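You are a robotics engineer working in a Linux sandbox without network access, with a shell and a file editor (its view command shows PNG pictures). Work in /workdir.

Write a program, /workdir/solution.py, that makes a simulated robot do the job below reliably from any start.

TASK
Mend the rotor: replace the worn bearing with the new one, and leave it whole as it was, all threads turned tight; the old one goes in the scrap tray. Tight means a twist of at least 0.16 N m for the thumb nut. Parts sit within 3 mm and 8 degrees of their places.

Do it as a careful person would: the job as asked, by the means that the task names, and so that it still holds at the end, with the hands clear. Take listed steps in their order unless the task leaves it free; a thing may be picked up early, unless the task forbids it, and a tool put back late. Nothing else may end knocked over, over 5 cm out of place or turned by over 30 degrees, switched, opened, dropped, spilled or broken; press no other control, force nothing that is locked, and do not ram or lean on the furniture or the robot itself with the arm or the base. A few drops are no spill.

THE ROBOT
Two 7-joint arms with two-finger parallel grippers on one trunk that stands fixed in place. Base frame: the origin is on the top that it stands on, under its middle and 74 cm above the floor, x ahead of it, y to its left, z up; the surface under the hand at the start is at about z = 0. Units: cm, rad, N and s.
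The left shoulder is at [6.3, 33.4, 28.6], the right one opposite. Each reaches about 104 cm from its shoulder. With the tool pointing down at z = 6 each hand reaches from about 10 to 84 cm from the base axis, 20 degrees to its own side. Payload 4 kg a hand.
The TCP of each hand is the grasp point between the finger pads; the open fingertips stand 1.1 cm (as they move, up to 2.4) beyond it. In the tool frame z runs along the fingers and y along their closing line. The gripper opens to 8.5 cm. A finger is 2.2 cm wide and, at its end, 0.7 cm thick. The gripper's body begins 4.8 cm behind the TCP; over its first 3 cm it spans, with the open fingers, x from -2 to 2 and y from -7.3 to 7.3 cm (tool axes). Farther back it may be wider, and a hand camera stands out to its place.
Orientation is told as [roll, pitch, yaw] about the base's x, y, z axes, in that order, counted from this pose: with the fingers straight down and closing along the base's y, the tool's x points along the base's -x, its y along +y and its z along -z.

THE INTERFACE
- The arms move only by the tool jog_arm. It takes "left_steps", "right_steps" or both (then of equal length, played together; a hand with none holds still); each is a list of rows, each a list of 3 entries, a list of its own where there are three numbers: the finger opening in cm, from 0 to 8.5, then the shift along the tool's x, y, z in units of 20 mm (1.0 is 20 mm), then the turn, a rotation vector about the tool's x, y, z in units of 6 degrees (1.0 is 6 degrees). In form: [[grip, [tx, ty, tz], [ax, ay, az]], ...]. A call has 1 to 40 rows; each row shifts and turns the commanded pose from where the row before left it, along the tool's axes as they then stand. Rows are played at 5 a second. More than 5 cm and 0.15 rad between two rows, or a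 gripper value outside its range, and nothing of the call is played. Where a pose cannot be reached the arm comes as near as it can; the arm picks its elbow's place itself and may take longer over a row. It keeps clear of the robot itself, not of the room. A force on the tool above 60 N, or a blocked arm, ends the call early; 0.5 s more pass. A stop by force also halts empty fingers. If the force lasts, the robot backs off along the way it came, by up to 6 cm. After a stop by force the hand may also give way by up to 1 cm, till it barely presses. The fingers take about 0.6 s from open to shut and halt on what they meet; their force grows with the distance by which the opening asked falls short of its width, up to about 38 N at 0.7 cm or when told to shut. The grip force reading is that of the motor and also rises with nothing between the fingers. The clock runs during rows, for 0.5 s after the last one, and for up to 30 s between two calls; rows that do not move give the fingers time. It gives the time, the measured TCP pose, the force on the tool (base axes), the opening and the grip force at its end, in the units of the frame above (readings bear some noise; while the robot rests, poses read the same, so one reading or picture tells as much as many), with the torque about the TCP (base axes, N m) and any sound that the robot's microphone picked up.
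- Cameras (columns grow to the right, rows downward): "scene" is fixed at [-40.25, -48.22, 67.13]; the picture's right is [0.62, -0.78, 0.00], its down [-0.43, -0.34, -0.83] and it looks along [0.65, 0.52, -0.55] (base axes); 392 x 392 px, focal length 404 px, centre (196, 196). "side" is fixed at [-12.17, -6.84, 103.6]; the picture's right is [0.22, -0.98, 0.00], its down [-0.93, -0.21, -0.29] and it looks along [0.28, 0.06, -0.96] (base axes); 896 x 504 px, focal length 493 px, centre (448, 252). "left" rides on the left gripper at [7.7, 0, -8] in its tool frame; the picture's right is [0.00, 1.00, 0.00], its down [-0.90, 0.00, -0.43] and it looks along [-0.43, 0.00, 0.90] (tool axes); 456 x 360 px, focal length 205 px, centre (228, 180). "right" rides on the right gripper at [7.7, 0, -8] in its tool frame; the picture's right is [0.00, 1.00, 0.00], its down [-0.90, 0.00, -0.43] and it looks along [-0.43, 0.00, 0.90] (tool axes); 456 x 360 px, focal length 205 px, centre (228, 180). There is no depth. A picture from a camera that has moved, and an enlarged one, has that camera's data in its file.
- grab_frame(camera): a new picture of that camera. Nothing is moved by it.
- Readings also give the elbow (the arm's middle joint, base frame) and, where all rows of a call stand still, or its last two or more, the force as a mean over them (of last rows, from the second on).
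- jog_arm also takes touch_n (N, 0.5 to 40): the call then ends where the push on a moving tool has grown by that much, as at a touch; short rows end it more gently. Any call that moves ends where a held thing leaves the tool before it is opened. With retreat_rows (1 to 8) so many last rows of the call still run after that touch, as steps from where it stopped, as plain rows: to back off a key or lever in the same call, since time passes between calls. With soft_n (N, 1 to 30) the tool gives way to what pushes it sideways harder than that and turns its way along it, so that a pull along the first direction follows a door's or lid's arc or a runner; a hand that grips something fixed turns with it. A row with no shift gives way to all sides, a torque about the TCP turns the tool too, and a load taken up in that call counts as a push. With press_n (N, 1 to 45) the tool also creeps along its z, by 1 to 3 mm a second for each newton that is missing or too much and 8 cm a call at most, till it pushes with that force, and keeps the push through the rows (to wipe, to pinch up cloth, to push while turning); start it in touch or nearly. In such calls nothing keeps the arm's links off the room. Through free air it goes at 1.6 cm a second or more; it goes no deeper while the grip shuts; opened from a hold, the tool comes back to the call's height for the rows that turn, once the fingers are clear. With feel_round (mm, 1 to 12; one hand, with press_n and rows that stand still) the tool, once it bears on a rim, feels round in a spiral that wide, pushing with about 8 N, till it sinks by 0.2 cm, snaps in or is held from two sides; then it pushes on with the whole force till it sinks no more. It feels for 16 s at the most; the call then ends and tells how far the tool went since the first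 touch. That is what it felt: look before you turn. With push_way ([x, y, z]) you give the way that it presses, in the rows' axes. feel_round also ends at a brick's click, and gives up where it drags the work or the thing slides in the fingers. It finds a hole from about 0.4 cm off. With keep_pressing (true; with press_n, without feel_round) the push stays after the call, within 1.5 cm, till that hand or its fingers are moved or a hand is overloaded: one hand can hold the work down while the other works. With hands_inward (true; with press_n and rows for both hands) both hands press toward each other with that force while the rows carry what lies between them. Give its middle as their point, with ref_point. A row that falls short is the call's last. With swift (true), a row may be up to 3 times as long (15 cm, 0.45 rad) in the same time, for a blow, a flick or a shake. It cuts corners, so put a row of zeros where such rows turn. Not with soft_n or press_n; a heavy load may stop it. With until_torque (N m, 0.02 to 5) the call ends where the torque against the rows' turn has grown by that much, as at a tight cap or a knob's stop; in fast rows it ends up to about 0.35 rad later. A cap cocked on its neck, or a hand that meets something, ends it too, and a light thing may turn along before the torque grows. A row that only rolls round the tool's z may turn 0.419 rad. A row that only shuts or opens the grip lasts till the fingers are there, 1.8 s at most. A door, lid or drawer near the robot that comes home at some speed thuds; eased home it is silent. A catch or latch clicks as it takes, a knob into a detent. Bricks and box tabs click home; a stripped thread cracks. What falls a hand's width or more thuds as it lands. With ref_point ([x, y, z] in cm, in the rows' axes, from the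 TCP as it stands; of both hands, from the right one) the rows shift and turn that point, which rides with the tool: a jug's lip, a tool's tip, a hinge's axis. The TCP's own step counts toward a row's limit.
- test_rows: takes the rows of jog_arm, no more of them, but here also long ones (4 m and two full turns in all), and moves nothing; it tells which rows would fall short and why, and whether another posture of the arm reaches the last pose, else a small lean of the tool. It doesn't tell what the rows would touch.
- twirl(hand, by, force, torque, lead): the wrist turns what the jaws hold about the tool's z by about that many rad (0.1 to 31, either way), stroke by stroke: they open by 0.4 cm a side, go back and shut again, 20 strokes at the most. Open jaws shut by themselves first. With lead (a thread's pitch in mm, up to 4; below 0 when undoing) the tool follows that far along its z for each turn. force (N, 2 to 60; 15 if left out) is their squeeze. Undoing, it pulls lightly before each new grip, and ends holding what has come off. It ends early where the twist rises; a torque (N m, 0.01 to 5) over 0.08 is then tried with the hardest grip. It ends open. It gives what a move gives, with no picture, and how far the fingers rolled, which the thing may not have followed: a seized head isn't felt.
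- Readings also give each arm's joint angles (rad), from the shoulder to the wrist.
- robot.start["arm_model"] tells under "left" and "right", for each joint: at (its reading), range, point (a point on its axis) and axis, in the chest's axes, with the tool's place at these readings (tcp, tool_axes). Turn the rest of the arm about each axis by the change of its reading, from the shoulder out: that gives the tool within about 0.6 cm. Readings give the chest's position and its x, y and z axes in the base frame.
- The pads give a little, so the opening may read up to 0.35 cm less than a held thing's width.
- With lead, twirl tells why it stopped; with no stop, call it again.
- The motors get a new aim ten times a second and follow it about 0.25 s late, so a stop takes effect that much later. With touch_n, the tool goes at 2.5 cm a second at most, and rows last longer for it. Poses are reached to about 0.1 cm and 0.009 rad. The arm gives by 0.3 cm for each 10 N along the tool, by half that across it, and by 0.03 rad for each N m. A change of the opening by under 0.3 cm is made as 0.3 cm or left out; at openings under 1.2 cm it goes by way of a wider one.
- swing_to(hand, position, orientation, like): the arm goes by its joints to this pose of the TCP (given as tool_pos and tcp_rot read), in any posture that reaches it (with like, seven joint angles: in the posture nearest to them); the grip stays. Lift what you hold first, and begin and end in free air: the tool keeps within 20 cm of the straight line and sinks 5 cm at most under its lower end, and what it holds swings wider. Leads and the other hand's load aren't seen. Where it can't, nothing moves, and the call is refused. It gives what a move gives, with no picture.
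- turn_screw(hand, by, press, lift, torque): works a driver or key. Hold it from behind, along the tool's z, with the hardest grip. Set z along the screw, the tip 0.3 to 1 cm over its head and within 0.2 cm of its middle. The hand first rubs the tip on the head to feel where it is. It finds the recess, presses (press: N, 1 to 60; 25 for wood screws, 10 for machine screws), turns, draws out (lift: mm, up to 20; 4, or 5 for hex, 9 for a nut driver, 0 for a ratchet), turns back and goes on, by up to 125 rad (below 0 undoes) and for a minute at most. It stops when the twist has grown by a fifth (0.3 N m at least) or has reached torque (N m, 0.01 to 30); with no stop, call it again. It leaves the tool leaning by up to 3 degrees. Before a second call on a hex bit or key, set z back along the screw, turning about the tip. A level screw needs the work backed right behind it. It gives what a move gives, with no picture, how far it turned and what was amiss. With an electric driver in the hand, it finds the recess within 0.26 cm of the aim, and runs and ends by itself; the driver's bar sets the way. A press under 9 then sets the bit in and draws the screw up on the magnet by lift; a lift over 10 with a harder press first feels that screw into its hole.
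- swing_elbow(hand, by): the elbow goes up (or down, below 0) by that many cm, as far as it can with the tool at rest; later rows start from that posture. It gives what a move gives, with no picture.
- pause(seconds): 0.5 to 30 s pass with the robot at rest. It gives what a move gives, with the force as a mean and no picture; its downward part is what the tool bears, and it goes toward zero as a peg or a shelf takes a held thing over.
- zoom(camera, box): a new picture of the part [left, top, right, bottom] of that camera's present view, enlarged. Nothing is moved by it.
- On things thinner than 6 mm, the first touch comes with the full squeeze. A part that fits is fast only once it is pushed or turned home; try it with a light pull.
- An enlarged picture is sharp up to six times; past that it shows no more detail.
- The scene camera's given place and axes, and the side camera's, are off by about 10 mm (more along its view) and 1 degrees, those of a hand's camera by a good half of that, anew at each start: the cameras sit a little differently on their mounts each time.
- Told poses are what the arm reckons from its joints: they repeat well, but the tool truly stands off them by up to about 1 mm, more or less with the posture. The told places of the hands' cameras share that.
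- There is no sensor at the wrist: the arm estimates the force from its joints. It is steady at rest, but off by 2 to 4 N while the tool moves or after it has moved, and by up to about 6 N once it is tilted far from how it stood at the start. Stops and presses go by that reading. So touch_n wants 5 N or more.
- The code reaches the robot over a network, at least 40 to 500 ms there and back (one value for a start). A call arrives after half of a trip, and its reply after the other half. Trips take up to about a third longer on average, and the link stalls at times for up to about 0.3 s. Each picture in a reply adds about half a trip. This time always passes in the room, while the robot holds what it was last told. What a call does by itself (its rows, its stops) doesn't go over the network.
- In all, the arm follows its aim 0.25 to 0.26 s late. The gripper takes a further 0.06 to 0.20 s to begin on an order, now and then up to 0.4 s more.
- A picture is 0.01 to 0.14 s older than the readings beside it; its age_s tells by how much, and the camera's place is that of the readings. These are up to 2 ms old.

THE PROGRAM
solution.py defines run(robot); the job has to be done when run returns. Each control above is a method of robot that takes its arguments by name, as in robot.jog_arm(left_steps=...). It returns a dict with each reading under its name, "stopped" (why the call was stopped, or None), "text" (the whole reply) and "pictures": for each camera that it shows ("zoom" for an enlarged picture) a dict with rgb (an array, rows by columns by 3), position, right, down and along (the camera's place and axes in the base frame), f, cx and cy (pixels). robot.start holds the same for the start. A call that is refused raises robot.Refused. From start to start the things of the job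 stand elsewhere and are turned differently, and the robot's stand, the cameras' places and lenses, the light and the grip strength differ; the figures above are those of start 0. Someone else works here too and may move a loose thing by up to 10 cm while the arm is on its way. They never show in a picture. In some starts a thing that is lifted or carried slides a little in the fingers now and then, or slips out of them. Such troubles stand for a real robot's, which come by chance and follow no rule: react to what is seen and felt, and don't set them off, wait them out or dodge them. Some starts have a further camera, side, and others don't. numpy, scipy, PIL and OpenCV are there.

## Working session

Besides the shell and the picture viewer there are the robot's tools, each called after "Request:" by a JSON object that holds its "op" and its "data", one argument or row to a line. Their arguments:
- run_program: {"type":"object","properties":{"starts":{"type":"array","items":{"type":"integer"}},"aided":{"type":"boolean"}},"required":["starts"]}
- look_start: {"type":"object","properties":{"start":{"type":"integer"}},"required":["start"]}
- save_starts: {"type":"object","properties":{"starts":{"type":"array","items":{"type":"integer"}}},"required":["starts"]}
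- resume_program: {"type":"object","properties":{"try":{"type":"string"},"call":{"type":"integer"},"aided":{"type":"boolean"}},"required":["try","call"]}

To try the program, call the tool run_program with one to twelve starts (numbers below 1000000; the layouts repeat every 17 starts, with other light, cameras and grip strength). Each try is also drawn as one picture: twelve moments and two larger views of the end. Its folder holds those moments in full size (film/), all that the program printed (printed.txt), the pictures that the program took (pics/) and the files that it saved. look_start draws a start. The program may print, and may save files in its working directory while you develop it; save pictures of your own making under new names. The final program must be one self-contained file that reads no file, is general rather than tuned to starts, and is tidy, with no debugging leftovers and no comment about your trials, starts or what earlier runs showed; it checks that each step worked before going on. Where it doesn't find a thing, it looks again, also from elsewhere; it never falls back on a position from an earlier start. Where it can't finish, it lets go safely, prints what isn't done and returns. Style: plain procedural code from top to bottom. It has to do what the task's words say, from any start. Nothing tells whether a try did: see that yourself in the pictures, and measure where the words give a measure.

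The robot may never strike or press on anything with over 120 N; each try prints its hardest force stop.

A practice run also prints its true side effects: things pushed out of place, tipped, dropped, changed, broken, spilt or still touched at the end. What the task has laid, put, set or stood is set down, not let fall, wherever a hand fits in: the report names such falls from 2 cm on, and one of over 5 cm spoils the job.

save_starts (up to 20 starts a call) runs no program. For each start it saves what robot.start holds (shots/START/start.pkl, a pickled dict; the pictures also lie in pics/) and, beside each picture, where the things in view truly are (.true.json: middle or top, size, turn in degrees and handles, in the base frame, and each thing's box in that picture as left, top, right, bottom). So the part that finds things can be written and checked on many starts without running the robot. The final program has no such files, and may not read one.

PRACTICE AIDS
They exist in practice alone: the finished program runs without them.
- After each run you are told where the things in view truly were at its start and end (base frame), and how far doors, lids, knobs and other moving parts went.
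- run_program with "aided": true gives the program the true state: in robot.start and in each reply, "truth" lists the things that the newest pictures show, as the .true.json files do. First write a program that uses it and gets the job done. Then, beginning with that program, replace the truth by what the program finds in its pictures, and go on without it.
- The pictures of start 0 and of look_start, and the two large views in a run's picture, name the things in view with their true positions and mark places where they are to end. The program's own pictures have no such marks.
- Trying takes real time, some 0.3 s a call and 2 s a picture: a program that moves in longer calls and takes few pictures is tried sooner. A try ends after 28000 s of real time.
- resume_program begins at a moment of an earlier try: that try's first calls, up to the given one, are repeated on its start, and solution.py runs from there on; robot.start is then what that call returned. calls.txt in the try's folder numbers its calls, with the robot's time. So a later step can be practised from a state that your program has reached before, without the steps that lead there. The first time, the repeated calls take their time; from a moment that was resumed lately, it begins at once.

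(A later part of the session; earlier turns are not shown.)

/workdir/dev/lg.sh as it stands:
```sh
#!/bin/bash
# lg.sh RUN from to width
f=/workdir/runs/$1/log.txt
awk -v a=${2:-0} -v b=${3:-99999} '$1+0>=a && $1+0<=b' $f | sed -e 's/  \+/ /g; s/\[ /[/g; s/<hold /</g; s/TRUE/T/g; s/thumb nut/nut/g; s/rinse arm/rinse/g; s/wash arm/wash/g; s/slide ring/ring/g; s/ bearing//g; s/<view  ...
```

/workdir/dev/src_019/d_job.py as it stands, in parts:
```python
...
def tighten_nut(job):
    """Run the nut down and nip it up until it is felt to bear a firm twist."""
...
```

```bash
cd /workdir; dev/lg.sh 019_start88 0 99999 220 | awk '/start_nut/{f=1} f' | head -170
```

```text
 882.2 #560 carry(nut, start_nut)
 882.2 #560 take(nut)
 882.2 #560 pick(nut)
 882.2 #561 approach(<nut t-40 a0 s0>, [30.52 -14.88 1.7 ], all, [nut]) -> 0.00 q=[1.18 0.84 -0.1 1.08 -0.43 1.4 1.96]
 882.2 #561 choose_hold(nut, <place [30.52 -14.88 1.7 ] 0.2>, [nut]) -> <nut t-40 a0 s0> 
 890.8 #565 elbow [2.6, 14.5, 66.2] -> [10.61, 16.9, 67.19] dp [-0.03 -0.07 -0.03] dt 2.6 [1.79 0.45 0.68 1.77 -0.32 0.87 -0.08] [1.33 0.41 0.02 1.74 0.08 0.85 -0.45] []
 895.5 #567 elbow [-0.99, 8.1, 61.8] -> [8.4, 9.19, 63.2] dp [-0.03 0.03 -0.05] dt 2.4 [1.87 0.65 0.6 1.67 0.46 0.83 -1.7 ] [1.49 0.6 0. 1.66 0.85 1.01 -2.01] []
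 896.9 #568 approach(<nut t-40 a0 s0>, [30.52 -14.88 1.7 ], all, [nut], 3.20) -> 0.00 q=[1.55 0.85 0.09 1.74 0.99 0.78 -2.3 ]
 896.9 #569 find_face(nut, [30.52 -14.88 1.7 ], 1.50) -> [30.59 -14.81 1.7 ] 
 902.0 #572 grip(<nut t-40 a0 s0>) -> True p=[29.72 -14.82 2.78] F=[0.8 1.1 -2.1] M=[-0.05 -0.16 -0.18] w=3.37 g=38.3 
 904.1 #573 end pick -> True 
 904.1 #573 start_nut()
 909.9 #576 elbow [21.31, 15.71, 63.8] -> [13.11, 13.39, 65.09] dp [-0. 0.02 -0.05] dt 2.4 [0.87 0.59 -0.58 1.55 0.45 0.95 -0.52] [1.25 0.52 0.01 1.56 0.03 0.9 -0.19] []
 915.1 #578 elbow [17.69, 16.8, 65.59] -> [10.7, 15.32, 66.5] dp [-0.05 -0.02 0.02] dt 2.6 [0.98 0.5 -0.48 1.84 -0.1 0.34 0.58] [1.34 0.45 0.03 1.85 -0.72 0.45 1.12] []
 917.0 #580 approach(<nut t-40 a0 s0>, [10.47 -24.86 13.9 ], -105.58, [rotor], 99) -> -105.58 q=[1.08 0.47 -0.31 1.96 -1.02 0.23 1.48]
 917.0 #581 find_face(nut, [10.55 -24.83 18.41], 1.00) -> [10.56 -24.82 18.41] 
 918.5 #582 centre_over_spindle(-105.58) -> True p=[10.66 -24.05 17.42] F=[-1.1 0.9 -1.7] M=[0.03 0.08 0.04] w=3.37 g=38.2 
 918.5 #582 slide_on([10.47 -24.86 14.8 ], 0.35)
 921.9 #584 lower(15.88) -> -0.00 p=[10.69 -24.04 15.88] F=[0.3 1.6 -1.9] M=[-0.22 0.31 -0.16] w=3.37 g=38.0 
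 921.9 #584 end slide_on -> True 
 925.7 #586 turn_hand([10.46 -24.86 14.59], -105.58, -185.58, until_torque=0.50) -> -185.58 p=[11.34 -24.97 15.85] F=[-0.8 -1.6 5] M=[0.6 -0.18 -0.22] w=3.37 g=38.2 q=[1.02 1.04 -0.41 0.93 -0.29 1.49 2.02]
 928.5 #589 nut_is_free() -> False p=[11.33 -24.98 15.85] F=[0.5 -1.3 -2.1] M=[0.68 -0.24 -0.26] w=3.37 g=37.6 
 929.6 #590 let_go() Mz=0.16 nut: 
 929.6 #590 end start_nut -> True 
 929.6 #590 tighten_nut()
 932.7 #591 turn_hand([10.47 -24.86 14.76], -185.58, -105.58) -> -105.58 q=[0.9 0.6 -0.58 1.99 -1.07 0.02 1.61]
 933.9 #592 grip(<nut t-40 a0 s0>) -> True p=[10.69 -24.04 15.84] F=[-1.2 1.2 -1.1] M=[-0.02 -0.14 0.17] w=3.28 g=38.4 
 937.4 #593 turn_hand([10.47 -24.86 14.76], -105.58, -185.58, still=2, until_torque=0.35) -> -185.58 p=[11.33 -24.98 15.81] F=[-0.3 -0.4 0.7] M=[0.03 0.23 -0.01] w=3.28 g=37.7 q=[1.03 1.04 -0.38 0.93 -0.31 1.5 2.03]
 938.4 #594 let_go() Mz=-0.05 nut: 
 941.5 #595 turn_hand([10.47 -24.86 14.73], -185.58, -105.58) -> -105.58 q=[0.9 0.6 -0.59 1.99 -1.09 0.02 1.63]
 942.8 #596 grip(<nut t-40 a0 s0>) -> True p=[10.69 -24.03 15.83] F=[0.2 0.8 -1.6] M=[0. 0.11 -0.12] w=3.4 g=37.6 
 946.2 #597 turn_hand([10.47 -24.86 14.73], -105.58, -185.58, still=2, until_torque=0.35) -> -185.58 p=[11.34 -24.98 15.81] F=[-3.3 -3.6 0] M=[0.36 -0.2 -0.05] w=3.4 g=37.5 q=[1.03 1.05 -0.37 0.92 -0.32 1.51 2.03]
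 947.2 #598 let_go() Mz=0.07 nut: 
 950.3 #599 turn_hand([10.47 -24.86 14.69], -185.58, -105.58) -> -105.58 q=[0.89 0.61 -0.59 1.99 -1.11 0.02 1.65]
 951.5 #600 grip(<nut t-40 a0 s0>) -> True p=[10.68 -24.09 15.83] F=[-1.1 -2.1 -2.7] M=[-0.1 -0.08 -0.07] w=3.37 g=37.4 
 955.1 #601 !! jog_arm ['stopped in row 14 (left hand): the torque grew by the amount asked; ']
 955.1 #601 turn_hand([10.47 -24.86 14.69], -105.58, -185.58, still=2, until_torque=0.35) -> -185.27 p=[11.29 -24.96 15.79] F=[-3.1 -1.6 1.5] M=[-0.06 -0.14 0.26] w=3.37 g=37.6 q=[1.04 1.04 -0.36 0.92 -0.33 1.5 2.04]
 956.2 #602 let_go() Mz=-0.12 nut: 
 959.1 #603 turn_hand([10.47 -24.86 14.66], -185.27, -105.58) -> -105.58 q=[0.89 0.61 -0.59 1.99 -1.12 0.02 1.67]
 960.8 #604 grip(<nut t-40 a0 s0>) -> True p=[10.68 -24.04 15.74] F=[2. 0.2 -0.7] M=[0.34 0.16 -0.31] w=3.28 g=38.0 
 962.4 #605 turn_hand([10.47 -24.86 14.66], -105.58, -113.58, still=2) -> -113.58 p=[10.81 -24.08 15.73] F=[0.7 1.4 -2] M=[-0.24 0.05 -0.09] w=3.28 g=37.4 q=[0.93 0.6 -0.46 1.93 -1.06 0.23 1.73]
 963.4 #606 let_go() Mz=-0.07 nut: 
 965.0 #607 grip(<nut t-40 a0 s0>) -> True p=[10.82 -24.08 15.73] F=[0.2 1.3 -1.6] M=[-0.19 0.09 -0.08] w=3.28 g=37.9 
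 966.6 #608 turn_hand([10.47 -24.86 14.66], -113.58, -121.58, still=2) -> -121.58 p=[10.92 -24.14 15.74] F=[-0.4 1.5 -2.8] M=[-0.43 0.04 0.03] w=3.28 g=37.7 q=[0.93 0.62 -0.4 1.87 -0.94 0.38 1.74]
 967.6 #609 let_go() Mz=0.02 nut: 
 968.6 #610 grip(<nut t-40 a0 s0>) -> True p=[10.92 -24.14 15.74] F=[-0.8 1.5 -2.1] M=[-0.35 0.03 0.04] w=3.28 g=37.7 
 970.2 #611 turn_hand([10.47 -24.86 14.66], -121.58, -129.58, still=2) -> -129.58 p=[11.05 -24.18 15.73] F=[-0.6 0.2 -1.7] M=[-0.04 0.13 -0.21] w=3.28 g=37.3 q=[0.92 0.66 -0.37 1.78 -0.83 0.53 1.77]
 971.6 #612 let_go() Mz=-0.2 nut: 
 973.1 #613 grip(<nut t-40 a0 s0>) -> True p=[11.05 -24.18 15.72] F=[-0.7 0.5 -1.5] M=[0. 0.15 -0.21] w=3.28 g=37.7 
 974.8 #614 turn_hand([10.47 -24.86 14.65], -129.58, -137.58, still=2) -> -137.58 p=[11.12 -24.28 15.73] F=[-1. 0. -2.8] M=[-0.08 0.07 -0.01] w=3.28 g=37.7 q=[0.92 0.7 -0.36 1.69 -0.73 0.67 1.79]
 975.8 #615 let_go() Mz=0.04 nut: 
 977.3 #616 grip(<nut t-40 a0 s0>) -> True p=[11.12 -24.28 15.73] F=[-1. 0.4 -2.9] M=[-0.02 0.09 0.02] w=3.28 g=37.8 
 978.9 #617 turn_hand([10.47 -24.86 14.65], -137.58, -145.58, still=2) -> -145.58 p=[11.21 -24.37 15.73] F=[-2.2 0.5 -1] M=[0.03 -0.24 0.01] w=3.28 g=38.1 q=[0.92 0.75 -0.35 1.58 -0.64 0.8 1.83]
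 979.9 #618 let_go() Mz=-0.02 nut: 
 981.6 #619 grip(<nut t-40 a0 s0>) -> True p=[11.22 -24.37 15.73] F=[0.3 -0.1 -1.4] M=[0.23 0. 0] w=3.28 g=37.8 
 984.0 #620 turn_hand([10.47 -24.86 14.65], -145.58, -185.58, still=2, until_torque=0.35) -> -185.58 p=[11.35 -24.98 15.72] F=[0.9 -1.7 -1.7] M=[0.06 0.16 0.17] w=3.28 g=38.0 q=[1.04 1.04 -0.36 0.92 -0.33 1.5 2.05]
 985.0 #621 let_go() Mz=0.01 nut: 
 988.2 #622 turn_hand([10.47 -24.86 14.63], -185.58, -105.58) -> -105.58 q=[0.87 0.62 -0.61 1.99 -1.13 0.01 1.69]
 989.9 #623 grip(<nut t-40 a0 s0>) -> True p=[10.71 -24.01 15.7 ] F=[-0.1 1.2 -2.2] M=[-0.05 0.14 -0.07] w=3.4 g=37.4 
 991.5 #624 turn_hand([10.47 -24.86 14.63], -105.58, -113.58, still=2) -> -113.58 p=[10.82 -24.04 15.69] F=[-0.7 0.8 -1.7] M=[-0.06 0.11 0.07] w=3.4 g=38.1 q=[0.94 0.6 -0.45 1.93 -1.07 0.23 1.74]
 992.5 #625 let_go() Mz=0.07 nut: 
 994.0 #626 grip(<nut t-40 a0 s0>) -> True p=[10.82 -24.04 15.69] F=[-0.7 1.5 -1.5] M=[-0.06 0.07 0.08] w=3.4 g=37.8 
 995.8 #627 turn_hand([10.47 -24.86 14.63], -113.58, -121.58, still=2) -> -121.58 p=[10.95 -24.12 15.69] F=[1.4 1.7 -1.9] M=[-0.07 0.19 -0.04] w=3.4 g=37.9 q=[0.94 0.62 -0.39 1.86 -0.94 0.39 1.75]
 996.8 #628 let_go() Mz=-0.02 nut: 
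 998.5 #629 grip(<nut t-40 a0 s0>) -> True p=[10.95 -24.11 15.69] F=[1.2 1.9 -1.7] M=[-0.07 0.2 -0.05] w=3.4 g=38.1 
1000.1 #630 turn_hand([10.47 -24.86 14.62], -121.58, -129.58, still=2) -> -129.58 p=[11.04 -24.19 15.69] F=[-0.4 0.1 -3.4] M=[-0.13 0.23 -0.06] w=3.4 g=38.1 q=[0.93 0.66 -0.36 1.78 -0.83 0.54 1.77]
1001.5 #631 let_go() Mz=-0.04 nut: 
1003.3 #632 grip(<nut t-40 a0 s0>) -> True p=[11.05 -24.18 15.69] F=[-0.5 0.5 -3.8] M=[-0.15 0.26 -0.05] w=3.4 g=37.5 
1004.9 #633 turn_hand([10.47 -24.86 14.62], -129.58, -137.58, still=2) -> -137.58 p=[11.12 -24.28 15.7 ] F=[-0.1 0.9 -0.6] M=[0.11 0.01 -0.06] w=3.4 g=37.9 q=[0.93 0.7 -0.34 1.68 -0.73 0.68 1.8 ]
1005.9 #634 let_go() Mz=-0.06 nut: 
1007.6 #635 grip(<nut t-40 a0 s0>) -> True p=[11.12 -24.27 15.7 ] F=[-0.5 1.3 -0.6] M=[0.18 0.01 -0.05] w=3.4 g=38.1 
1009.2 #636 turn_hand([10.47 -24.86 14.62], -137.58, -145.58, still=2) -> -145.58 p=[11.23 -24.38 15.7 ] F=[-3.4 0.3 -0.6] M=[0.09 -0.34 -0.05] w=3.4 g=37.9 q=[0.94 0.74 -0.31 1.58 -0.67 0.83 1.85]
1010.3 #637 let_go() Mz=-0.05 nut: 
1011.8 #638 grip(<nut t-40 a0 s0>) -> True p=[11.23 -24.38 15.71] F=[-3.5 0.5 -0.1] M=[0.13 -0.34 -0.05] w=3.4 g=37.8 
1014.1 #639 !! jog_arm ['stopped in row 9 (left hand): the torque grew by the amount asked; ']
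1014.1 #639 turn_hand([10.47 -24.86 14.61], -145.58, -185.58, still=2, until_torque=0.35) -> -185.46 p=[11.4 -24.99 15.69] F=[-0.5 0.7 0.6] M=[0.05 0.03 0.21] w=3.4 g=38.2 q=[1.04 1.04 -0.35 0.92 -0.33 1.51 2.04]
1015.2 #640 let_go() Mz=0.24 nut: 
1018.1 #641 turn_hand([10.47 -24.86 14.6 ], -185.46, -105.58) -> -105.58 q=[0.9 0.61 -0.58 1.99 -1.16 0.03 1.7 ]
1019.7 #642 grip(<nut t-40 a0 s0>) -> True p=[10.7 -24. 15.65] F=[2.3 2.3 -2.2] M=[0. 0.08 -0.09] w=3.37 g=38.1 
1021.3 #643 turn_hand([10.47 -24.86 14.6 ], -105.58, -113.58, still=2) -> -113.58 p=[10.84 -24.06 15.65] F=[1.3 2.6 0.4] M=[0. -0.16 -0.02] w=3.37 g=37.8 q=[0.94 0.6 -0.44 1.94 -1.1 0.23 1.77]
1022.3 #644 let_go() Mz=-0.18 nut: 
1024.0 #645 grip(<nut t-40 a0 s0>) -> True p=[10.81 -24.08 15.69] F=[-1.8 0. -0.6] M=[0.12 -0.24 -0.05] w=3.37 g=37.6 
1025.7 #646 turn_hand([10.47 -24.86 14.59], -113.58, -121.58, still=2) -> -121.58 p=[10.93 -24.16 15.69] F=[-0.9 1.2 -1.4] M=[-0.03 -0.03 0.07] w=3.37 g=38.0 q=[0.95 0.62 -0.37 1.86 -0.96 0.4 1.76]
1026.7 #647 let_go() Mz=0.07 nut: 
1028.4 #648 grip(<nut t-40 a0 s0>) -> True p=[10.92 -24.16 15.7 ] F=[-1.1 1.4 -1.1] M=[-0.05 -0.08 0.12] w=3.37 g=38.0 
1030.0 #649 turn_hand([10.47 -24.86 14.59], -121.58, -129.58, still=2) -> -129.58 p=[11. -24.21 15.71] F=[0.3 0.3 0.2] M=[-0.1 0.09 -0.17] w=3.37 g=37.7 q=[0.94 0.65 -0.34 1.78 -0.85 0.54 1.78]
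1031.0 #650 let_go() Mz=-0.14 nut: 
1032.2 #651 grip(<nut t-40 a0 s0>) -> True p=[11. -24.22 15.71] F=[0.6 0.7 -1.6] M=[0.04 0.01 -0.03] w=3.37 g=37.6 
1033.8 #652 turn_hand([10.47 -24.86 14.59], -129.58, -137.58, still=2) -> -137.58 p=[11.1 -24.32 15.69] F=[-1.9 1.7 1.2] M=[0.06 -0.32 0.16] w=3.37 g=37.7 q=[0.94 0.7 -0.33 1.68 -0.75 0.68 1.8 ]
1035.0 #653 let_go() Mz=0.14 nut: 
1036.8 #654 grip(<nut t-40 a0 s0>) -> True p=[11.1 -24.32 15.69] F=[-1.9 2.1 1.3] M=[0.09 -0.31 0.14] w=3.37 g=38.1 
1038.4 #655 turn_hand([10.47 -24.86 14.58], -137.58, -145.58, still=2) -> -145.58 p=[11.2 -24.4 15.72] F=[-1.8 1.5 -0.5] M=[-0.05 -0.1 -0.01] w=3.37 g=37.8 q=[0.94 0.74 -0.32 1.57 -0.66 0.82 1.84]
1039.4 #656 let_go() Mz=0.03 nut: 
1040.9 #657 grip(<nut t-40 a0 s0>) -> True p=[11.2 -24.39 15.72] F=[-1.3 1.6 0.1] M=[0.02 -0.1 -0.03] w=3.37 g=37.9 
1042.5 #658 turn_hand([10.47 -24.86 14.58], -145.58, -153.58, still=2) -> -153.58 p=[11.27 -24.49 15.7 ] F=[-0.6 -2. 0] M=[0. -0.25 0.11] w=3.37 g=37.9 q=[0.94 0.8 -0.33 1.46 -0.58 0.95 1.87]
1043.8 #659 let_go() Mz=0.08 nut: 
1045.5 #660 grip(<nut t-40 a0 s0>) -> True p=[11.24 -24.5 15.71] F=[0.1 -0.8 -0.2] M=[0.13 0.04 -0.02] w=3.37 g=37.9 
1047.7 #661 turn_hand([10.47 -24.86 14.58], -153.58, -185.58, still=2, until_torque=0.35) -> -185.58 p=[11.32 -24.99 15.7 ] F=[0.4 -2.5 1.6] M=[0.02 0.14 0.16] w=3.37 g=37.6 q=[1.04 1.04 -0.36 0.92 -0.33 1.5 2.04]
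1049.1 #662 let_go() Mz=-0.26 nut: 
1052.3 #663 turn_hand([10.47 -24.86 14.56], -185.58, -105.58) -> -105.58 q=[0.87 0.62 -0.62 1.99 -1.17 -0. 1.72]
1053.8 #664 grip(<nut t-40 a0 s0>) -> True p=[10.69 -23.98 15.64] F=[-1.3 1.6 -2.2] M=[-0.16 -0.04 0.11] w=3.32 g=37.9 
1055.4 #665 turn_hand([10.47 -24.86 14.56], -105.58, -113.58, still=2) -> -113.58 p=[10.84 -24.04 15.62] F=[0.3 1.2 -0.8] M=[0.03 0.04 0] w=3.32 g=38.1 q=[0.95 0.6 -0.43 1.94 -1.15 0.24 1.82]
1056.4 #666 let_go() Mz=-0.2 nut: 
1057.7 #667 grip(<nut t-40 a0 s0>) -> True p=[10.85 -24.04 15.62] F=[-0.1 1.5 -2.2] M=[-0.12 0.15 -0.11] w=3.32 g=37.2 
1059.3 #668 turn_hand([10.47 -24.86 14.56], -113.58, -121.58, still=2) -> -121.58 p=[10.93 -24.11 15.61] F=[-2.4 0.7 -1.5] M=[-0.04 -0.25 0.07] w=3.28 g=37.4 q=[0.96 0.62 -0.36 1.87 -1. 0.4 1.81]
1060.3 #669 let_go() Mz=-0.03 nut: 
1061.3 #670 grip(<nut t-40 a0 s0>) -> True p=[10.92 -24.14 15.67] F=[0.2 0.6 -0.5] M=[0.16 0.02 0.13] w=3.28 g=38.0 
1062.9 #671 turn_hand([10.47 -24.86 14.56], -121.58, -129.58, still=2) -> -129.58 p=[11.03 -24.21 15.65] F=[1. 1.9 -0.1] M=[0. 0.01 -0.11] w=3.28 g=37.7 q=[0.95 0.65 -0.32 1.78 -0.88 0.55 1.81]
1064.1 #672 let_go() Mz=-0.12 nut: 
1065.3 #673 grip(<nut t-40 a0 s0>) -> True p=[11.03 -24.2 15.65] F=[1.1 2.5 -0.2] M=[0. 0.05 -0.11] w=3.28 g=37.7 
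1066.9 #674 turn_hand([10.47 -24.86 14.55], -129.58, -137.58, still=2) -> -137.58 p=[11.12 -24.26 15.65] F=[-0.2 0.6 -0.6] M=[-0.02 0.01 0.1 ] w=3.28 g=38.0 q=[0.95 0.69 -0.3 1.69 -0.78 0.68 1.83]
1068.0 #675 let_go() Mz=0.1 nut: 
1069.7 #676 grip(<nut t-40 a0 s0>) -> True p=[11.11 -24.27 15.65] F=[0.1 0.4 -1.1] M=[-0.05 0.12 0.14] w=3.28 g=37.8 
1071.3 #677 turn_hand([10.47 -24.86 14.55], -137.58, -145.58, still=2) -> -145.58 p=[11.17 -24.39 15.65] F=[-0.7 -1. -0.1] M=[0.03 -0.08 0.1 ] w=3.28 g=38.1 q=[0.95 0.74 -0.3 1.59 -0.69 0.81 1.86]
1072.3 #678 let_go() Mz=-0.1 nut: 
1073.5 #679 grip(<nut t-40 a0 s0>) -> True p=[11.17 -24.4 15.65] F=[2.4 -1.7 -1.4] M=[0.16 0.44 -0.04] w=3.28 g=37.5 
1075.1 #680 turn_hand([10.47 -24.86 14.55], -145.58, -153.58, still=2) -> -153.58 p=[11.25 -24.5 15.64] F=[0.9 -3.4 -0.9] M=[0.17 0.13 0.06] w=3.28 g=37.6 q=[0.95 0.79 -0.3 1.47 -0.61 0.96 1.89]
1076.1 #681 let_go() Mz=0.02 nut: 
1077.8 #682 grip(<nut t-40 a0 s0>) -> True p=[11.25 -24.5 15.63] F=[0.3 -2.2 -1.6] M=[0.2 0.35 0.14] w=3.28 g=37.6 
1079.5 #683 turn_hand([10.47 -24.86 14.54], -153.58, -161.58, still=2) -> -161.58 p=[11.3 -24.6 15.63] F=[-0.3 -2.7 -0.2] M=[0. 0.03 0.17] w=3.28 g=38.0 q=[0.96 0.85 -0.3 1.35 -0.54 1.08 1.92]
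1080.5 #684 let_go() Mz=0.05 nut: 
1082.0 #685 grip(<nut t-40 a0 s0>) -> True p=[11.28 -24.61 15.64] F=[-0.6 -2.2 -0.9] M=[0.27 0. -0.02] w=3.28 g=37.8 
1083.6 #686 turn_hand([10.47 -24.86 14.54], -161.58, -169.58, still=2) -> -169.58 p=[11.31 -24.74 15.64] F=[1.2 -1.5 0.2] M=[-0.13 -0.01 0.16] w=3.28 g=37.8 q=[0.98 0.91 -0.32 1.22 -0.47 1.22 1.96]
1084.6 #687 let_go() Mz=-0.22 nut: 
1084.6 #687 check_rotor()
1088.4 #693 find_face(nut, [10.47 -24.86 13.9 ], 1.00) -> [10.55 -24.85 15.37] 
1088.4 #693 END real 3604 cpu 51
1088.4 #693 nut 
1088.4 #693 rinse 
1088.4 #693 ring 
1088.4 #693 spacer 
1088.4 #693 wash 
1088.4 #693 worn 
1088.4 #693 new 
1088.4 #693 scrap tray 
```

```bash
cd /workdir; sed -n 290,316p runs/019_start81/calls.txt | cut -c1-330; ls runs/019_start81 runs/019_start81/pics | head -30; dev/lg.sh 019_start81 470 516 220
```

```text
290 474.8 s jog_arm
291 476.1 s jog_arm
292 477.3 s jog_arm
293 477.7 s grab_frame
294 479.0 s jog_arm
295 481.1 s jog_arm
296 482.8 s jog_arm
297 485.9 s jog_arm
298 488.2 s jog_arm
299 490.0 s jog_arm
300 491.9 s jog_arm
301 493.2 s jog_arm
302 495.9 s jog_arm
303 496.3 s test_rows
304 496.8 s test_rows
305 497.8 s jog_arm
306 499.1 s jog_arm
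307 499.5 s grab_frame
308 500.8 s jog_arm
309 502.9 s jog_arm
310 504.9 s jog_arm
311 508.2 s jog_arm
312 510.5 s jog_arm
313 512.1 s jog_arm
314 514.6 s jog_arm
315 515.9 s jog_arm
316 517.8 s jog_arm
runs/019_start81:
calls.txt
film
film.png
job.pkl
log.txt
pics
printed.txt
solution.py

runs/019_start81/pics:
000_left.json
000_left.png
000_right.json
000_right.png
000_scene.json
000_scene.png
000_side.json
000_side.png
011_right.json
011_right.png
012_zoom.json
012_zoom.png
019_right.json
019_right.png
020_zoom.json
020_zoom.png
026_right.json
026_right.png
027_zoom.json
 470.2 #287 end lay_aside -> True 
 470.2 #287 carry(wash, lay_aside)
 470.2 #287 take(wash)
 470.2 #287 pick(wash)
 470.2 #288 approach(<wash t0 a4.8 s0>, [9.85 0.01 7.3 ], [90.], [rotor]) -> 90.00 q=[1.76 0.63 0. 1.33 0. 1.17 -1.76]
 470.2 #288 choose_hold(wash, <place [9.85 0.01 7.3 ] 90.0>, [rotor]) -> <wash t0 a4.8 s0> 
 477.3 #292 approach(<wash t0 a4.8 s0>, [9.85 0.01 7.3 ], [90.], [rotor], 3.20) -> 90.00 q=[1.16 0.33 -0.33 2.29 0.2 0.55 -0.08]
 477.3 #293 arm_yaw([<view right>], wash, [9.85 0.01 7.3 ], 90.00, 12) -> 90.50 
 482.8 #296 grip(<wash t0 a4.8 s0>) -> True p=[9.87 -4.82 7.54] F=[1.2 -2.6 3.5] M=[0.36 0.35 0.36] w=3.24 g=36.8 
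 491.9 #300 lower(7.48) -> 0.06 p=[9.88 -4.8 7.54] F=[-1.3 -2.3 -0.1] M=[0.25 -0.02 0.16] w=3.24 g=37.1 
 493.2 #301 let_go() Mz=0.21 spacer: 
 493.2 #301 end pick -> False 
 493.2 #301 pick(wash)
 495.9 #303 approach(<wash t0 a4.8 s0>, [9.85 0.01 7.3 ], [90.68], [rotor]) -> 90.68 q=[1.04 0.12 -0.42 2.15 0.06 0.88 0.09]
 495.9 #303 choose_hold(wash, <place [9.85 0.01 7.3 ] 90.7>, [rotor]) -> <wash t0 a4.8 s0> 
 499.1 #306 approach(<wash t0 a4.8 s0>, [9.85 0.01 7.3 ], [90.68], [rotor], 3.20) -> 90.68 q=[1.12 0.33 -0.37 2.3 0.22 0.55 -0.08]
 499.1 #307 arm_yaw([<view right>], wash, [9.85 0.01 7.3 ], 90.68, 12) -> 91.18 
 504.9 #310 grip(<wash t0 a4.8 s0>) -> True p=[9.94 -4.83 7.49] F=[-2.6 -0.4 0.5] M=[0.07 -0.24 0.32] w=3.24 g=37.0 
 514.6 #314 lower(7.48) -> 0.01 p=[9.93 -4.87 7.49] F=[0. -2.3 -0.7] M=[0.24 0.07 0.24] w=3.24 g=35.8 
 515.9 #315 let_go() Mz=0.17 spacer: 
 515.9 #315 end pick -> False 
 515.9 #315 locate(wash, [[9.85 0.01 7.3 ]], 90.68)
```

```bash
cd /workdir; python3 - <<'E'
import re,glob,numpy as np
np.set_printoptions(precision=2,suppress=True,linewidth=220)
for f in sorted(glob.glob('runs/01[79]_*/log.txt')):
    L=open(f).read().split('\n')
    i=[k for k,l in enumerate(L) if 'tighten_nut()' in l]
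    if not i: continue
    und=[l for l in L[:i[0]] if 'turn_hand' in l and 'p=' in l]
    tot=0
    for l in und:
        m=re.search(r'\], (-?[\d.]+), (-?[\d.]+)(.*?)\) -> (-?[\d.]+)',l); a,b,c=float(m[1]),float(m[2]),float(m[4])
        if b>a: tot+=c-a
    rows=[];t=0
    for l in L[i[0]:]:
        if 'turn_hand' in l and 'p=' in l:
            m=re.search(r'\], (-?[\d.]+), (-?[\d.]+)(.*?)\) -> (-?[\d.]+)',l); a,b,c=float(m[1]),float(m[2]),float(m[4]); t+=a-c
            M=np.array(re.search(r'M=\[(.*?)\]',l)[1].split(),float)[2]; rows.append([t/360,a-c,M,0,c!=b])
        if 'let_go' in l: rows[-1][3]=float(re.search(r'Mz=(-?[\d.]+)',l)[1])
    r=np.array(rows)
    print(f[5:16],'off %.2f'%(tot/360),'sd %.3f'%r[:,3].std(),'n',len(r),' | '.join('%.2f %d%s %.2f'%(x[0],x[1],'*'*int(x[4]),x[2]-x[3]) for x in r[-7:]))
E
```

```text
017_start28 off 6.11 sd 0.080 n 11 3.06 220 0.07 | 3.67 220 0.04 | 4.28 220 -0.14 | 4.89 220 0.08 | 5.40 185* -0.31 | 5.43 8 0.41 | 5.45 8 0.77
017_start51 off 6.11 sd 0.104 n 11 3.06 220 -0.01 | 3.67 220 0.01 | 4.28 220 0.09 | 4.89 220 -0.07 | 5.38 176* -0.13 | 5.40 8 0.23 | 5.42 8 0.39
017_start52 off 8.56 sd 0.079 n 17 3.26 8 0.02 | 3.67 144 -0.04 | 4.28 220 -0.06 | 4.89 220 -0.03 | 5.40 185* -0.29 | 5.43 8 0.34 | 5.45 8 0.24
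017_start54 off 6.03 sd 0.095 n 58 5.65 8 0.04 | 5.68 8 0.02 | 5.70 8 -0.08 | 5.78 30 0.03 | 5.82 14* -0.10 | 5.85 8 0.25 | 5.87 8 0.64
017_start55 off 6.11 sd 0.041 n 11 3.06 220 -0.01 | 3.67 220 0.03 | 4.28 220 0.09 | 4.89 220 0.13 | 5.40 182* -0.13 | 5.42 8 0.55 | 5.44 8 0.35
017_start56 off 6.11 sd 0.061 n 16 4.34 8 0.00 | 4.37 8 0.00 | 4.39 7 0.00 | 4.89 180 0.06 | 5.39 179* -0.04 | 5.41 8 0.66 | 5.43 8 0.43
017_start59 off 6.11 sd 0.070 n 17 3.67 220 0.08 | 4.28 220 0.12 | 4.89 220 -0.23 | 5.34 162* -0.15 | 5.36 8 0.47 | 5.38 8 0.22 | 5.41 8 0.81
017_start63 off 6.25 sd 0.090 n 21 4.17 150 -0.06 | 4.58 150 -0.14 | 5.00 150 -0.08 | 5.42 150 0.07 | 5.61 69* -0.35 | 5.63 8 0.60 | 5.65 8 0.52
017_start64 off 6.11 sd 0.081 n 12 3.67 220 0.05 | 4.28 220 0.11 | 4.89 220 -0.04 | 5.38 177* -0.18 | 5.40 8 0.12 | 5.43 8 0.25 | 5.45 8 0.60
017_start65 off 6.11 sd 0.074 n 12 3.67 220 -0.01 | 4.28 220 0.03 | 4.89 220 -0.03 | 5.33 159* -0.10 | 5.35 8 0.20 | 5.38 8 0.24 | 5.40 8 0.63
017_start66 off 6.11 sd 0.079 n 17 3.67 180 0.04 | 4.28 220 0.01 | 4.89 220 0.05 | 5.39 181* -0.27 | 5.42 7 0.42 | 5.44 8 0.13 | 5.46 8 0.74
019_start72 off 6.11 sd 0.116 n 16 4.33 8 0.03 | 4.36 8 -0.02 | 4.38 8 -0.03 | 4.88 180 -0.04 | 5.38 181* -0.21 | 5.41 8 0.72 | 5.43 8 0.39
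019_start73 off 6.11 sd 0.089 n 17 4.79 8 0.01 | 4.81 8 0.09 | 4.84 8 -0.03 | 4.89 18 -0.05 | 5.45 200* -0.21 | 5.47 8 0.36 | 5.49 8 0.24
019_start74 off 6.11 sd 0.046 n 11 3.06 220 0.05 | 3.67 220 -0.05 | 4.28 220 -0.01 | 4.89 220 -0.03 | 5.43 195* -0.24 | 5.45 8 0.52 | 5.48 7 0.35
019_start75 off 6.11 sd 0.089 n 23 4.28 220 -0.03 | 4.89 220 -0.03 | 5.40 182* -0.07 | 5.42 8 0.11 | 5.44 8 0.53 | 5.46 8 0.09 | 5.49 7 0.81
019_start76 off 6.11 sd 0.080 n 32 4.65 8 0.06 | 4.67 8 -0.02 | 4.70 8 -0.03 | 4.89 69 -0.04 | 5.36 169* -0.48 | 5.38 8 0.26 | 5.40 8 0.80
019_start77 off 6.11 sd 0.064 n 16 3.06 220 -0.02 | 3.67 220 -0.08 | 4.28 220 -0.07 | 4.89 220 -0.02 | 5.37 173* -0.37 | 5.39 8 0.60 | 5.41 8 0.41
019_start78 off 6.11 sd 0.030 n 12 3.67 220 -0.04 | 4.28 220 -0.03 | 4.89 220 0.01 | 5.39 178* -0.15 | 5.41 8 0.47 | 5.43 8 0.19 | 5.45 8 0.74
019_start79 off 6.11 sd 0.088 n 11 3.06 220 -0.06 | 3.67 220 -0.06 | 4.28 220 0.09 | 4.89 220 0.02 | 5.38 175* -0.32 | 5.40 8 0.83 | 5.42 8 0.54
019_start80 off 6.25 sd 0.057 n 16 4.17 150 0.04 | 4.58 150 0.01 | 5.00 150 0.02 | 5.42 150 0.04 | 5.55 48* -0.28 | 5.57 8 0.32 | 5.59 8 1.01
019_start84 off 6.11 sd 0.035 n 11 3.06 220 -0.04 | 3.67 220 0.05 | 4.28 220 0.03 | 4.89 220 0.02 | 5.39 181* -0.25 | 5.42 8 0.24 | 5.44 8 0.39
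019_start88 off 6.00 sd 0.114 n 30 1.38 8 0.10 | 1.40 8 0.01 | 1.42 8 0.00 | 1.44 8 0.20 | 1.47 8 0.04 | 1.49 8 0.12 | 1.51 8 0.38
```

```bash
cd /workdir; for r in 017_start64 017_start55; do echo == $r; dev/lg.sh $r 0 9999 230 | grep -B8 -A12 "!! jog_arm" | grep -B8 -A12 -i "force" | head -50; done; python3 -c "
from PIL import Image
import glob
print(glob.glob('runs/019_start81/film/*'))"; ls runs/019_start81/pics | tail -42 | grep png | tr '\n' ' '
```

```text
== 017_start64
 331.1 #247 find_again()
 332.5 #248 take(wash)
 332.5 #248 pick(wash)
 333.7 #250 approach(<wash t0 a4.8 s180>, [9.82 -0.11 7.3 ], [-89.93], [rotor]) -> -89.93 q=[0.92 0.13 -0.57 2.15 0.1 0.88 0.02]
 333.7 #250 choose_hold(wash, <place [9.82 -0.11 7.3 ] -269.9>, [rotor]) -> <wash t0 a4.8 s180> 
 336.0 #253 approach(<wash t0 a4.8 s180>, [9.82 -0.11 7.3 ], [-89.93], [rotor], 3.20) -> -89.93 q=[1.03 0.35 -0.49 2.29 0.3 0.56 -0.19]
 336.0 #254 arm_yaw([<view left>], wash, [9.82 -0.11 7.3 ], -269.93, 12) -> -269.43 
 340.1 #257 grip(<wash t0 a4.8 s180>) -> True p=[9.79 4.73 7.44] F=[0.8 0.3 0.3] M=[-0.06 0.16 0.29] w=3.25 g=31.8 
 341.8 #258 !! jog_arm ['stopped in row 6 (left hand): the force on the tool passed its limit at 60 N (the readings are from after the stop); ']
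 345.2 #260 lower(7.48) -> 0.92 p=[9.73 4.99 8.4 ] F=[0.1 0.5 -0.3] M=[0.1 0.13 0.23] w=3.25 g=31.9 
 346.3 #261 let_go() Mz=0.21 spacer: 
 346.3 #261 end pick -> False 
 346.3 #261 pick(wash)
 347.9 #263 approach(<wash t0 a4.8 s180>, [9.78 0.19 8.2 ], [-89.42], [rotor]) -> -89.42 q=[0.91 0.14 -0.59 2.15 0.1 0.89 0]
 347.9 #263 choose_hold(wash, <place [9.78 0.19 8.2 ] -269.4>, [rotor]) -> <wash t0 a4.8 s180> 
 349.9 #266 approach(<wash t0 a4.8 s180>, [9.78 0.19 8.2 ], [-89.42], [rotor], 3.20) -> -89.42 q=[1.01 0.33 -0.52 2.28 0.29 0.59 -0.19]
 349.9 #267 arm_yaw([<view left>], wash, [9.78 0.19 8.2 ], -269.42, 12) -> -269.42 
 354.1 #270 grip(<wash t0 a4.8 s180>) -> True p=[9.77 4.92 8.4 ] F=[2.4 -0.7 0] M=[-0.08 0.31 0.16] w=3.25 g=32.2 
 355.3 #271 !! jog_arm ['stopped in row 4 (left hand): the held thing left the tool; ']
 355.3 #271 find_again()
 356.6 #272 take(wash)
== 017_start55
 361.5 #257 end lay_aside -> True 
 361.5 #257 carry(wash, lay_aside)
 361.5 #257 take(wash)
 361.5 #257 pick(wash)
 361.5 #258 approach(<wash t0 a-3.8 s0>, [9.78 -4.94 7.3 ], [-90.], [rotor]) -> -90.00 q=[1.11 0.71 -0.06 1.19 0.04 1.25 1.18]
 361.5 #258 choose_hold(wash, <place [9.78 -4.94 7.3 ] -90.0>, [rotor]) -> <wash t0 a-3.8 s0> 
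 365.1 #261 approach(<wash t0 a-3.8 s0>, [9.78 -4.94 7.3 ], [-90.], [rotor], 3.20) -> -90.00 q=[1.55 0.52 0.1 1.9 -0.07 0.72 0.16]
 365.1 #262 arm_yaw([<view left>], wash, [9.78 -4.94 7.3 ], -90.00, 12) -> -90.00 
 370.2 #265 !! jog_arm ['stopped in row 1 (left hand): the force on the tool passed its limit at 60 N (the readings are from after the stop); ']
 370.2 #265 grip(<wash t0 a-3.8 s0>) -> True p=[9.86 -8.76 7.4 ] F=[-0.1 0.2 0.9] M=[-0.12 -0.02 0.3 ] w=3.32 g=31.6 
 372.8 #266 end pick -> True 
 372.8 #266 lay_aside()
 376.8 #269 approach(<wash t0 a-3.8 s0>, [27.78 1.06 2.6 ], [270.], [wash], 3.30) -> 270.00 q=[1.12 0.61 0.14 1.94 -0.13 0.61 0.66]
 381.2 #271 lower(2.78) -> -0.21 p=[27.7 -2.8 2.57] F=[0.7 0. -1.4] M=[-0.03 0.09 0.23] w=3.32 g=31.8 
 382.2 #272 let_go() Mz=0.23 wash: 
 385.1 #273 end lay_aside -> True 
 385.1 #273 carry(worn, scrap)
 385.1 #273 take(worn)
 385.1 #273 pick(worn)
 385.1 #274 approach(<worn t-30 a0 s0>, [9.78 -4.94 4.7 ], all, [rotor]) -> 180.00 q=[1.12 0.38 0.13 1.78 -0.05 0.99 0.59]
 385.1 #274 choose_hold(worn, <place [9.78 -4.94 4.7 ] 0.0>, [rotor]) -> <worn t-30 a0 s0> 
['runs/019_start81/film/02_61s.png', 'runs/019_start81/film/06_180s.png', 'runs/019_start81/film/09_402s.png', 'runs/019_start81/film/07_260s.png', 'runs/019_start81/film/05_144s.png', 'runs/019_start81/film/10_555s.png', 'runs/019_start81/film/11_593s.png', 'runs/019_start81/film/00_0s.png', 'runs/019_start81/film/04_104s.png', 'runs/019_start81/film/01_25s.png', 'runs/019_start81/film/03_82s.png', 'runs/019_start81/film/08_323s.png']
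059_zoom.png 065_zoom.png 071_right.png 079_right.png 285_right.png 338_right.png 352_right.png 366_right.png 370_right.png 371_scene.png 372_side.png 376_right.png 380_right.png 385_right.png 389_right.png 395_right.png 399_right.png 403_right.png 409_right.png 416_right.png 420_right.png 
```

View /workdir/runs/019_start81/film.png

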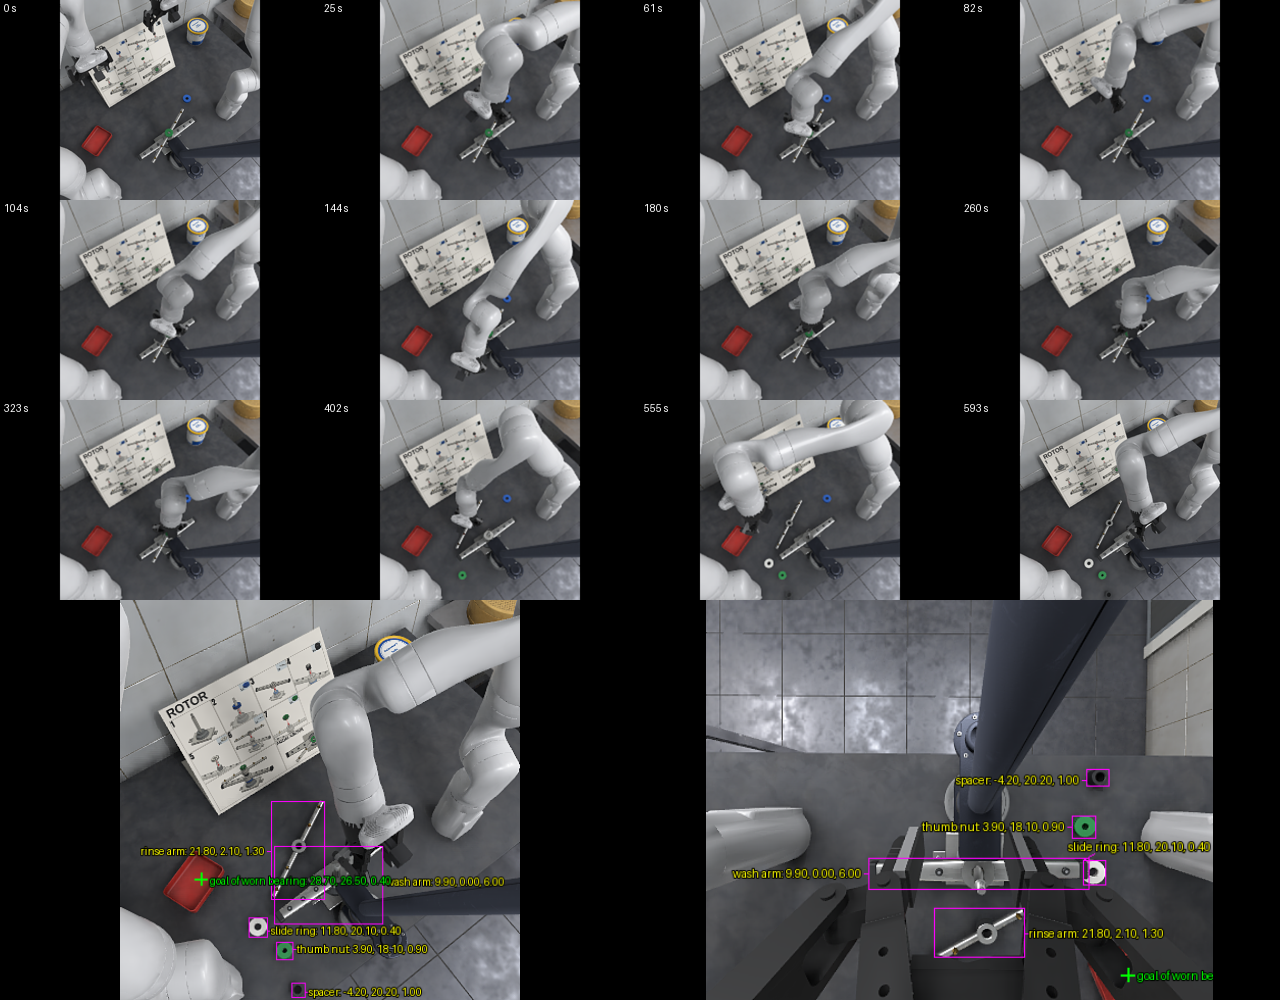

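```bash
cd /workdir; for r in 013_start13 014_start13 015_start13 018_start13 017_start64; do echo == $r; dev/lg.sh $r 0 9999 200 | awk '/carry\(wash, lay_aside/{f=1} /carry\(worn|EXPERIMENT/{f=0} f' | grep "grip(\|!!\|lower\|find_again\|end pick" | head -24; done; echo; for r in runs/01[5-9]_*; do echo -n "$(basename $r) "; dev/lg.sh $(basename $r) 0 9999 200 | awk '/carry\(wash, lay_aside/{f=1} /carry\(worn|EXPERIMENT/{f=0} f' | grep "grip(\|!!\|end pick" | sed 's/.*grip(<wash//; s/>).*//; s/.*end pick -> //; s/.*!!.*/!!/' | tr '\n' ' '; echo; done
```

```text
== 013_start13
== 014_start13
 349.1 #243 grip(<wash t0 a4.8 s180>) -> True p=[9.83 4.7 7.49] F=[0.2 0.3 0.9] M=[-0.02 0.05 -0.11] w=3.25 g=39.9 T [9.8, 0.0, 6.0] yaw -90.0
 358.7 #249 lower(2.78) -> 0.01 p=[22.55 6.53 2.79] F=[0.2 -0.4 -1.7] M=[0.08 -0.04 -0.07] w=3.25 g=39.8 T [23.8, 2.0, 1.3] yaw -75.0
== 015_start13
 337.8 #239 grip(<wash t0 a4.8 s180>) -> True p=[9.91 4.69 7.48] F=[0.8 0.4 0.2] M=[-0.11 0.04 -0.12] w=3.25 g=39.8 T [9.9, 0.0, 6.0] yaw -90.0
 340.4 #240 end pick -> True 
 348.6 #245 lower(2.78) -> 0.08 p=[22.68 4.48 2.86] F=[-0.1 -0.2 -1] M=[-0.03 -0.15 -0.05] w=3.25 g=39.9 T [23.8, -0.1, 1.3] yaw -76.0 tilt 1
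== 018_start13
 361.6 #249 grip(<wash t0 a4.8 s0>) -> True p=[9.85 4.64 7.55] F=[0.6 -0.2 1.3] M=[0.03 -0.02 -0.21] w=3.25 g=39.5 T [9.8, 0.0, 6.0] yaw -90.0
 367.5 #250 end pick -> True 
 376.3 #255 lower(2.78) -> 0.06 p=[29.94 0.65 2.84] F=[-0.4 -1. -1] M=[0.15 -0.15 -0.08] w=3.25 g=39.4 T [29.9, -4.0, 1.3] yaw -90.0
== 017_start64
 329.4 #246 grip(<wash t0 a4.8 s180>) -> True p=[9.81 4.7 7.53] F=[-0.8 -1.7 0.6] M=[0.24 -0.02 0.2 ] w=3.25 g=31.9 
 331.1 #247 !! jog_arm ['stopped in row 7 (left hand): the held thing left the tool; ']
 331.1 #247 find_again()
 340.1 #257 grip(<wash t0 a4.8 s180>) -> True p=[9.79 4.73 7.44] F=[0.8 0.3 0.3] M=[-0.06 0.16 0.29] w=3.25 g=31.8 
 341.8 #258 !! jog_arm ['stopped in row 6 (left hand): the force on the tool passed its limit at 60 N (the readings are from after the stop); ']
 345.2 #260 lower(7.48) -> 0.92 p=[9.73 4.99 8.4 ] F=[0.1 0.5 -0.3] M=[0.1 0.13 0.23] w=3.25 g=31.9 
 346.3 #261 end pick -> False 
 354.1 #270 grip(<wash t0 a4.8 s180>) -> True p=[9.77 4.92 8.4 ] F=[2.4 -0.7 0] M=[-0.08 0.31 0.16] w=3.25 g=32.2 
 355.3 #271 !! jog_arm ['stopped in row 4 (left hand): the held thing left the tool; ']
 355.3 #271 find_again()
 364.6 #281 grip(<wash t0 a4.8 s180>) -> True p=[9.76 4.65 7.48] F=[2.2 -0.5 0] M=[0.17 0.37 0.09] w=3.25 g=31.6 
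 367.3 #282 end pick -> True 
 378.7 #289 lower(2.78) -> 0.05 p=[29.89 0.71 2.83] F=[0.9 0.8 -2] M=[0.07 0.22 0.12] w=3.25 g=31.8 

015_start10  t0 a-3.8 s0 True  
015_start11  t0 a-3.8 s0 True  
015_start12  t0 a3.8 s0 True  
015_start13  t0 a4.8 s180 True  
015_start14  t0 a-3.8 s0 True  
015_start15  t0 a3.8 s0 True  
015_start16  t0 a-3.8 s180 True  
015_start2  t0 a3.8 s180 True  
015_start20 !! False   t-15 a3.6 s0 !! False  !! !! !! !! !! !! !! !! !! 
015_start3  t-15 a3.6 s0 True  
015_start4  t0 a-3.8 s180 True  
015_start8  t0 a-3.8 s0 True  
016_start10  t0 a-3.8 s180 True  
016_start12  t0 a3.8 s0 True  
016_start16  t0 a-3.8 s180 True  
016_start2  t0 a-3.8 s0 !!  t0 a-3.8 s0 True  
016_start20  t-18 a3.6 s0 True  !! 
016_start22  t0 a-3.8 s0 True  
016_start24  t0 a-3.8 s0 True  
016_start3  t-18 a3.6 s0 True  
016_start6  t0 a3.8 s0 True  
016_start9  t0 a3.8 s180 True  
017_start28  t0 a-3.8 s180 True  
017_start51  t0 a-3.8 s0 True  
017_start52  t0 a-3.8 s0 True  
017_start54  t-18 a3.6 s0 True  
017_start55 !!  t0 a-3.8 s0 True  
017_start56  t0 a-3.8 s180 True  
017_start59  t0 a-3.8 s180 True  
017_start63  t0 a3.8 s0 True  
017_start64  t0 a4.8 s180 !!  t0 a4.8 s180 !! False   t0 a4.8 s180 !!  t0 a4.8 s180 True  
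017_start65  t0 a-3.8 s0 True  
017_start66  t0 a-3.8 s0 True  
017_start71  t-18 a3.6 s0 True  
018_start0  t0 a-3.8 s0 True  
018_start1  t0 a-3.8 s180 True  
018_start13  t0 a4.8 s0 True  
018_start2  t0 a-3.8 s180 !!  t0 a-3.8 s180 True  
018_start3  t-18 a3.6 s0 True  
018_start4  t0 a-3.8 s180 True  
019_start72  t0 a-3.8 s0 True  
019_start73 !!  t0 a-3.8 s0 True  
019_start74  t0 a3.8 s0 True  
019_start75  t0 a-3.8 s180 True  
019_start76  t0 a-3.8 s180 True  
019_start77  t0 a3.8 s180 True  
019_start78  t0 a-3.8 s180 True  
019_start79  t0 a-3.8 s180 True  
019_start80  t0 a3.8 s0 True  
019_start81  t0 a4.8 s0 False   t0 a4.8 s0 False  
019_start84  t0 a-3.8 s180 True  
019_start88  t-18 a3.6 s0 True  
```

```bash
cd /workdir; python3 - <<'E'
from PIL import Image
ims=[Image.open(f'runs/019_start81/pics/{n}.png').convert('RGB') for n in ('352_right','366_right','370_right','071_right')]
W=Image.new('RGB',(1596,1260))
for i,m in enumerate(ims): W.paste(m.resize((798,630),Image.LANCZOS),((i%2)*798,(i//2)*630))
W.save('/tmp/a.png')
E
```

```text
(no output)
```

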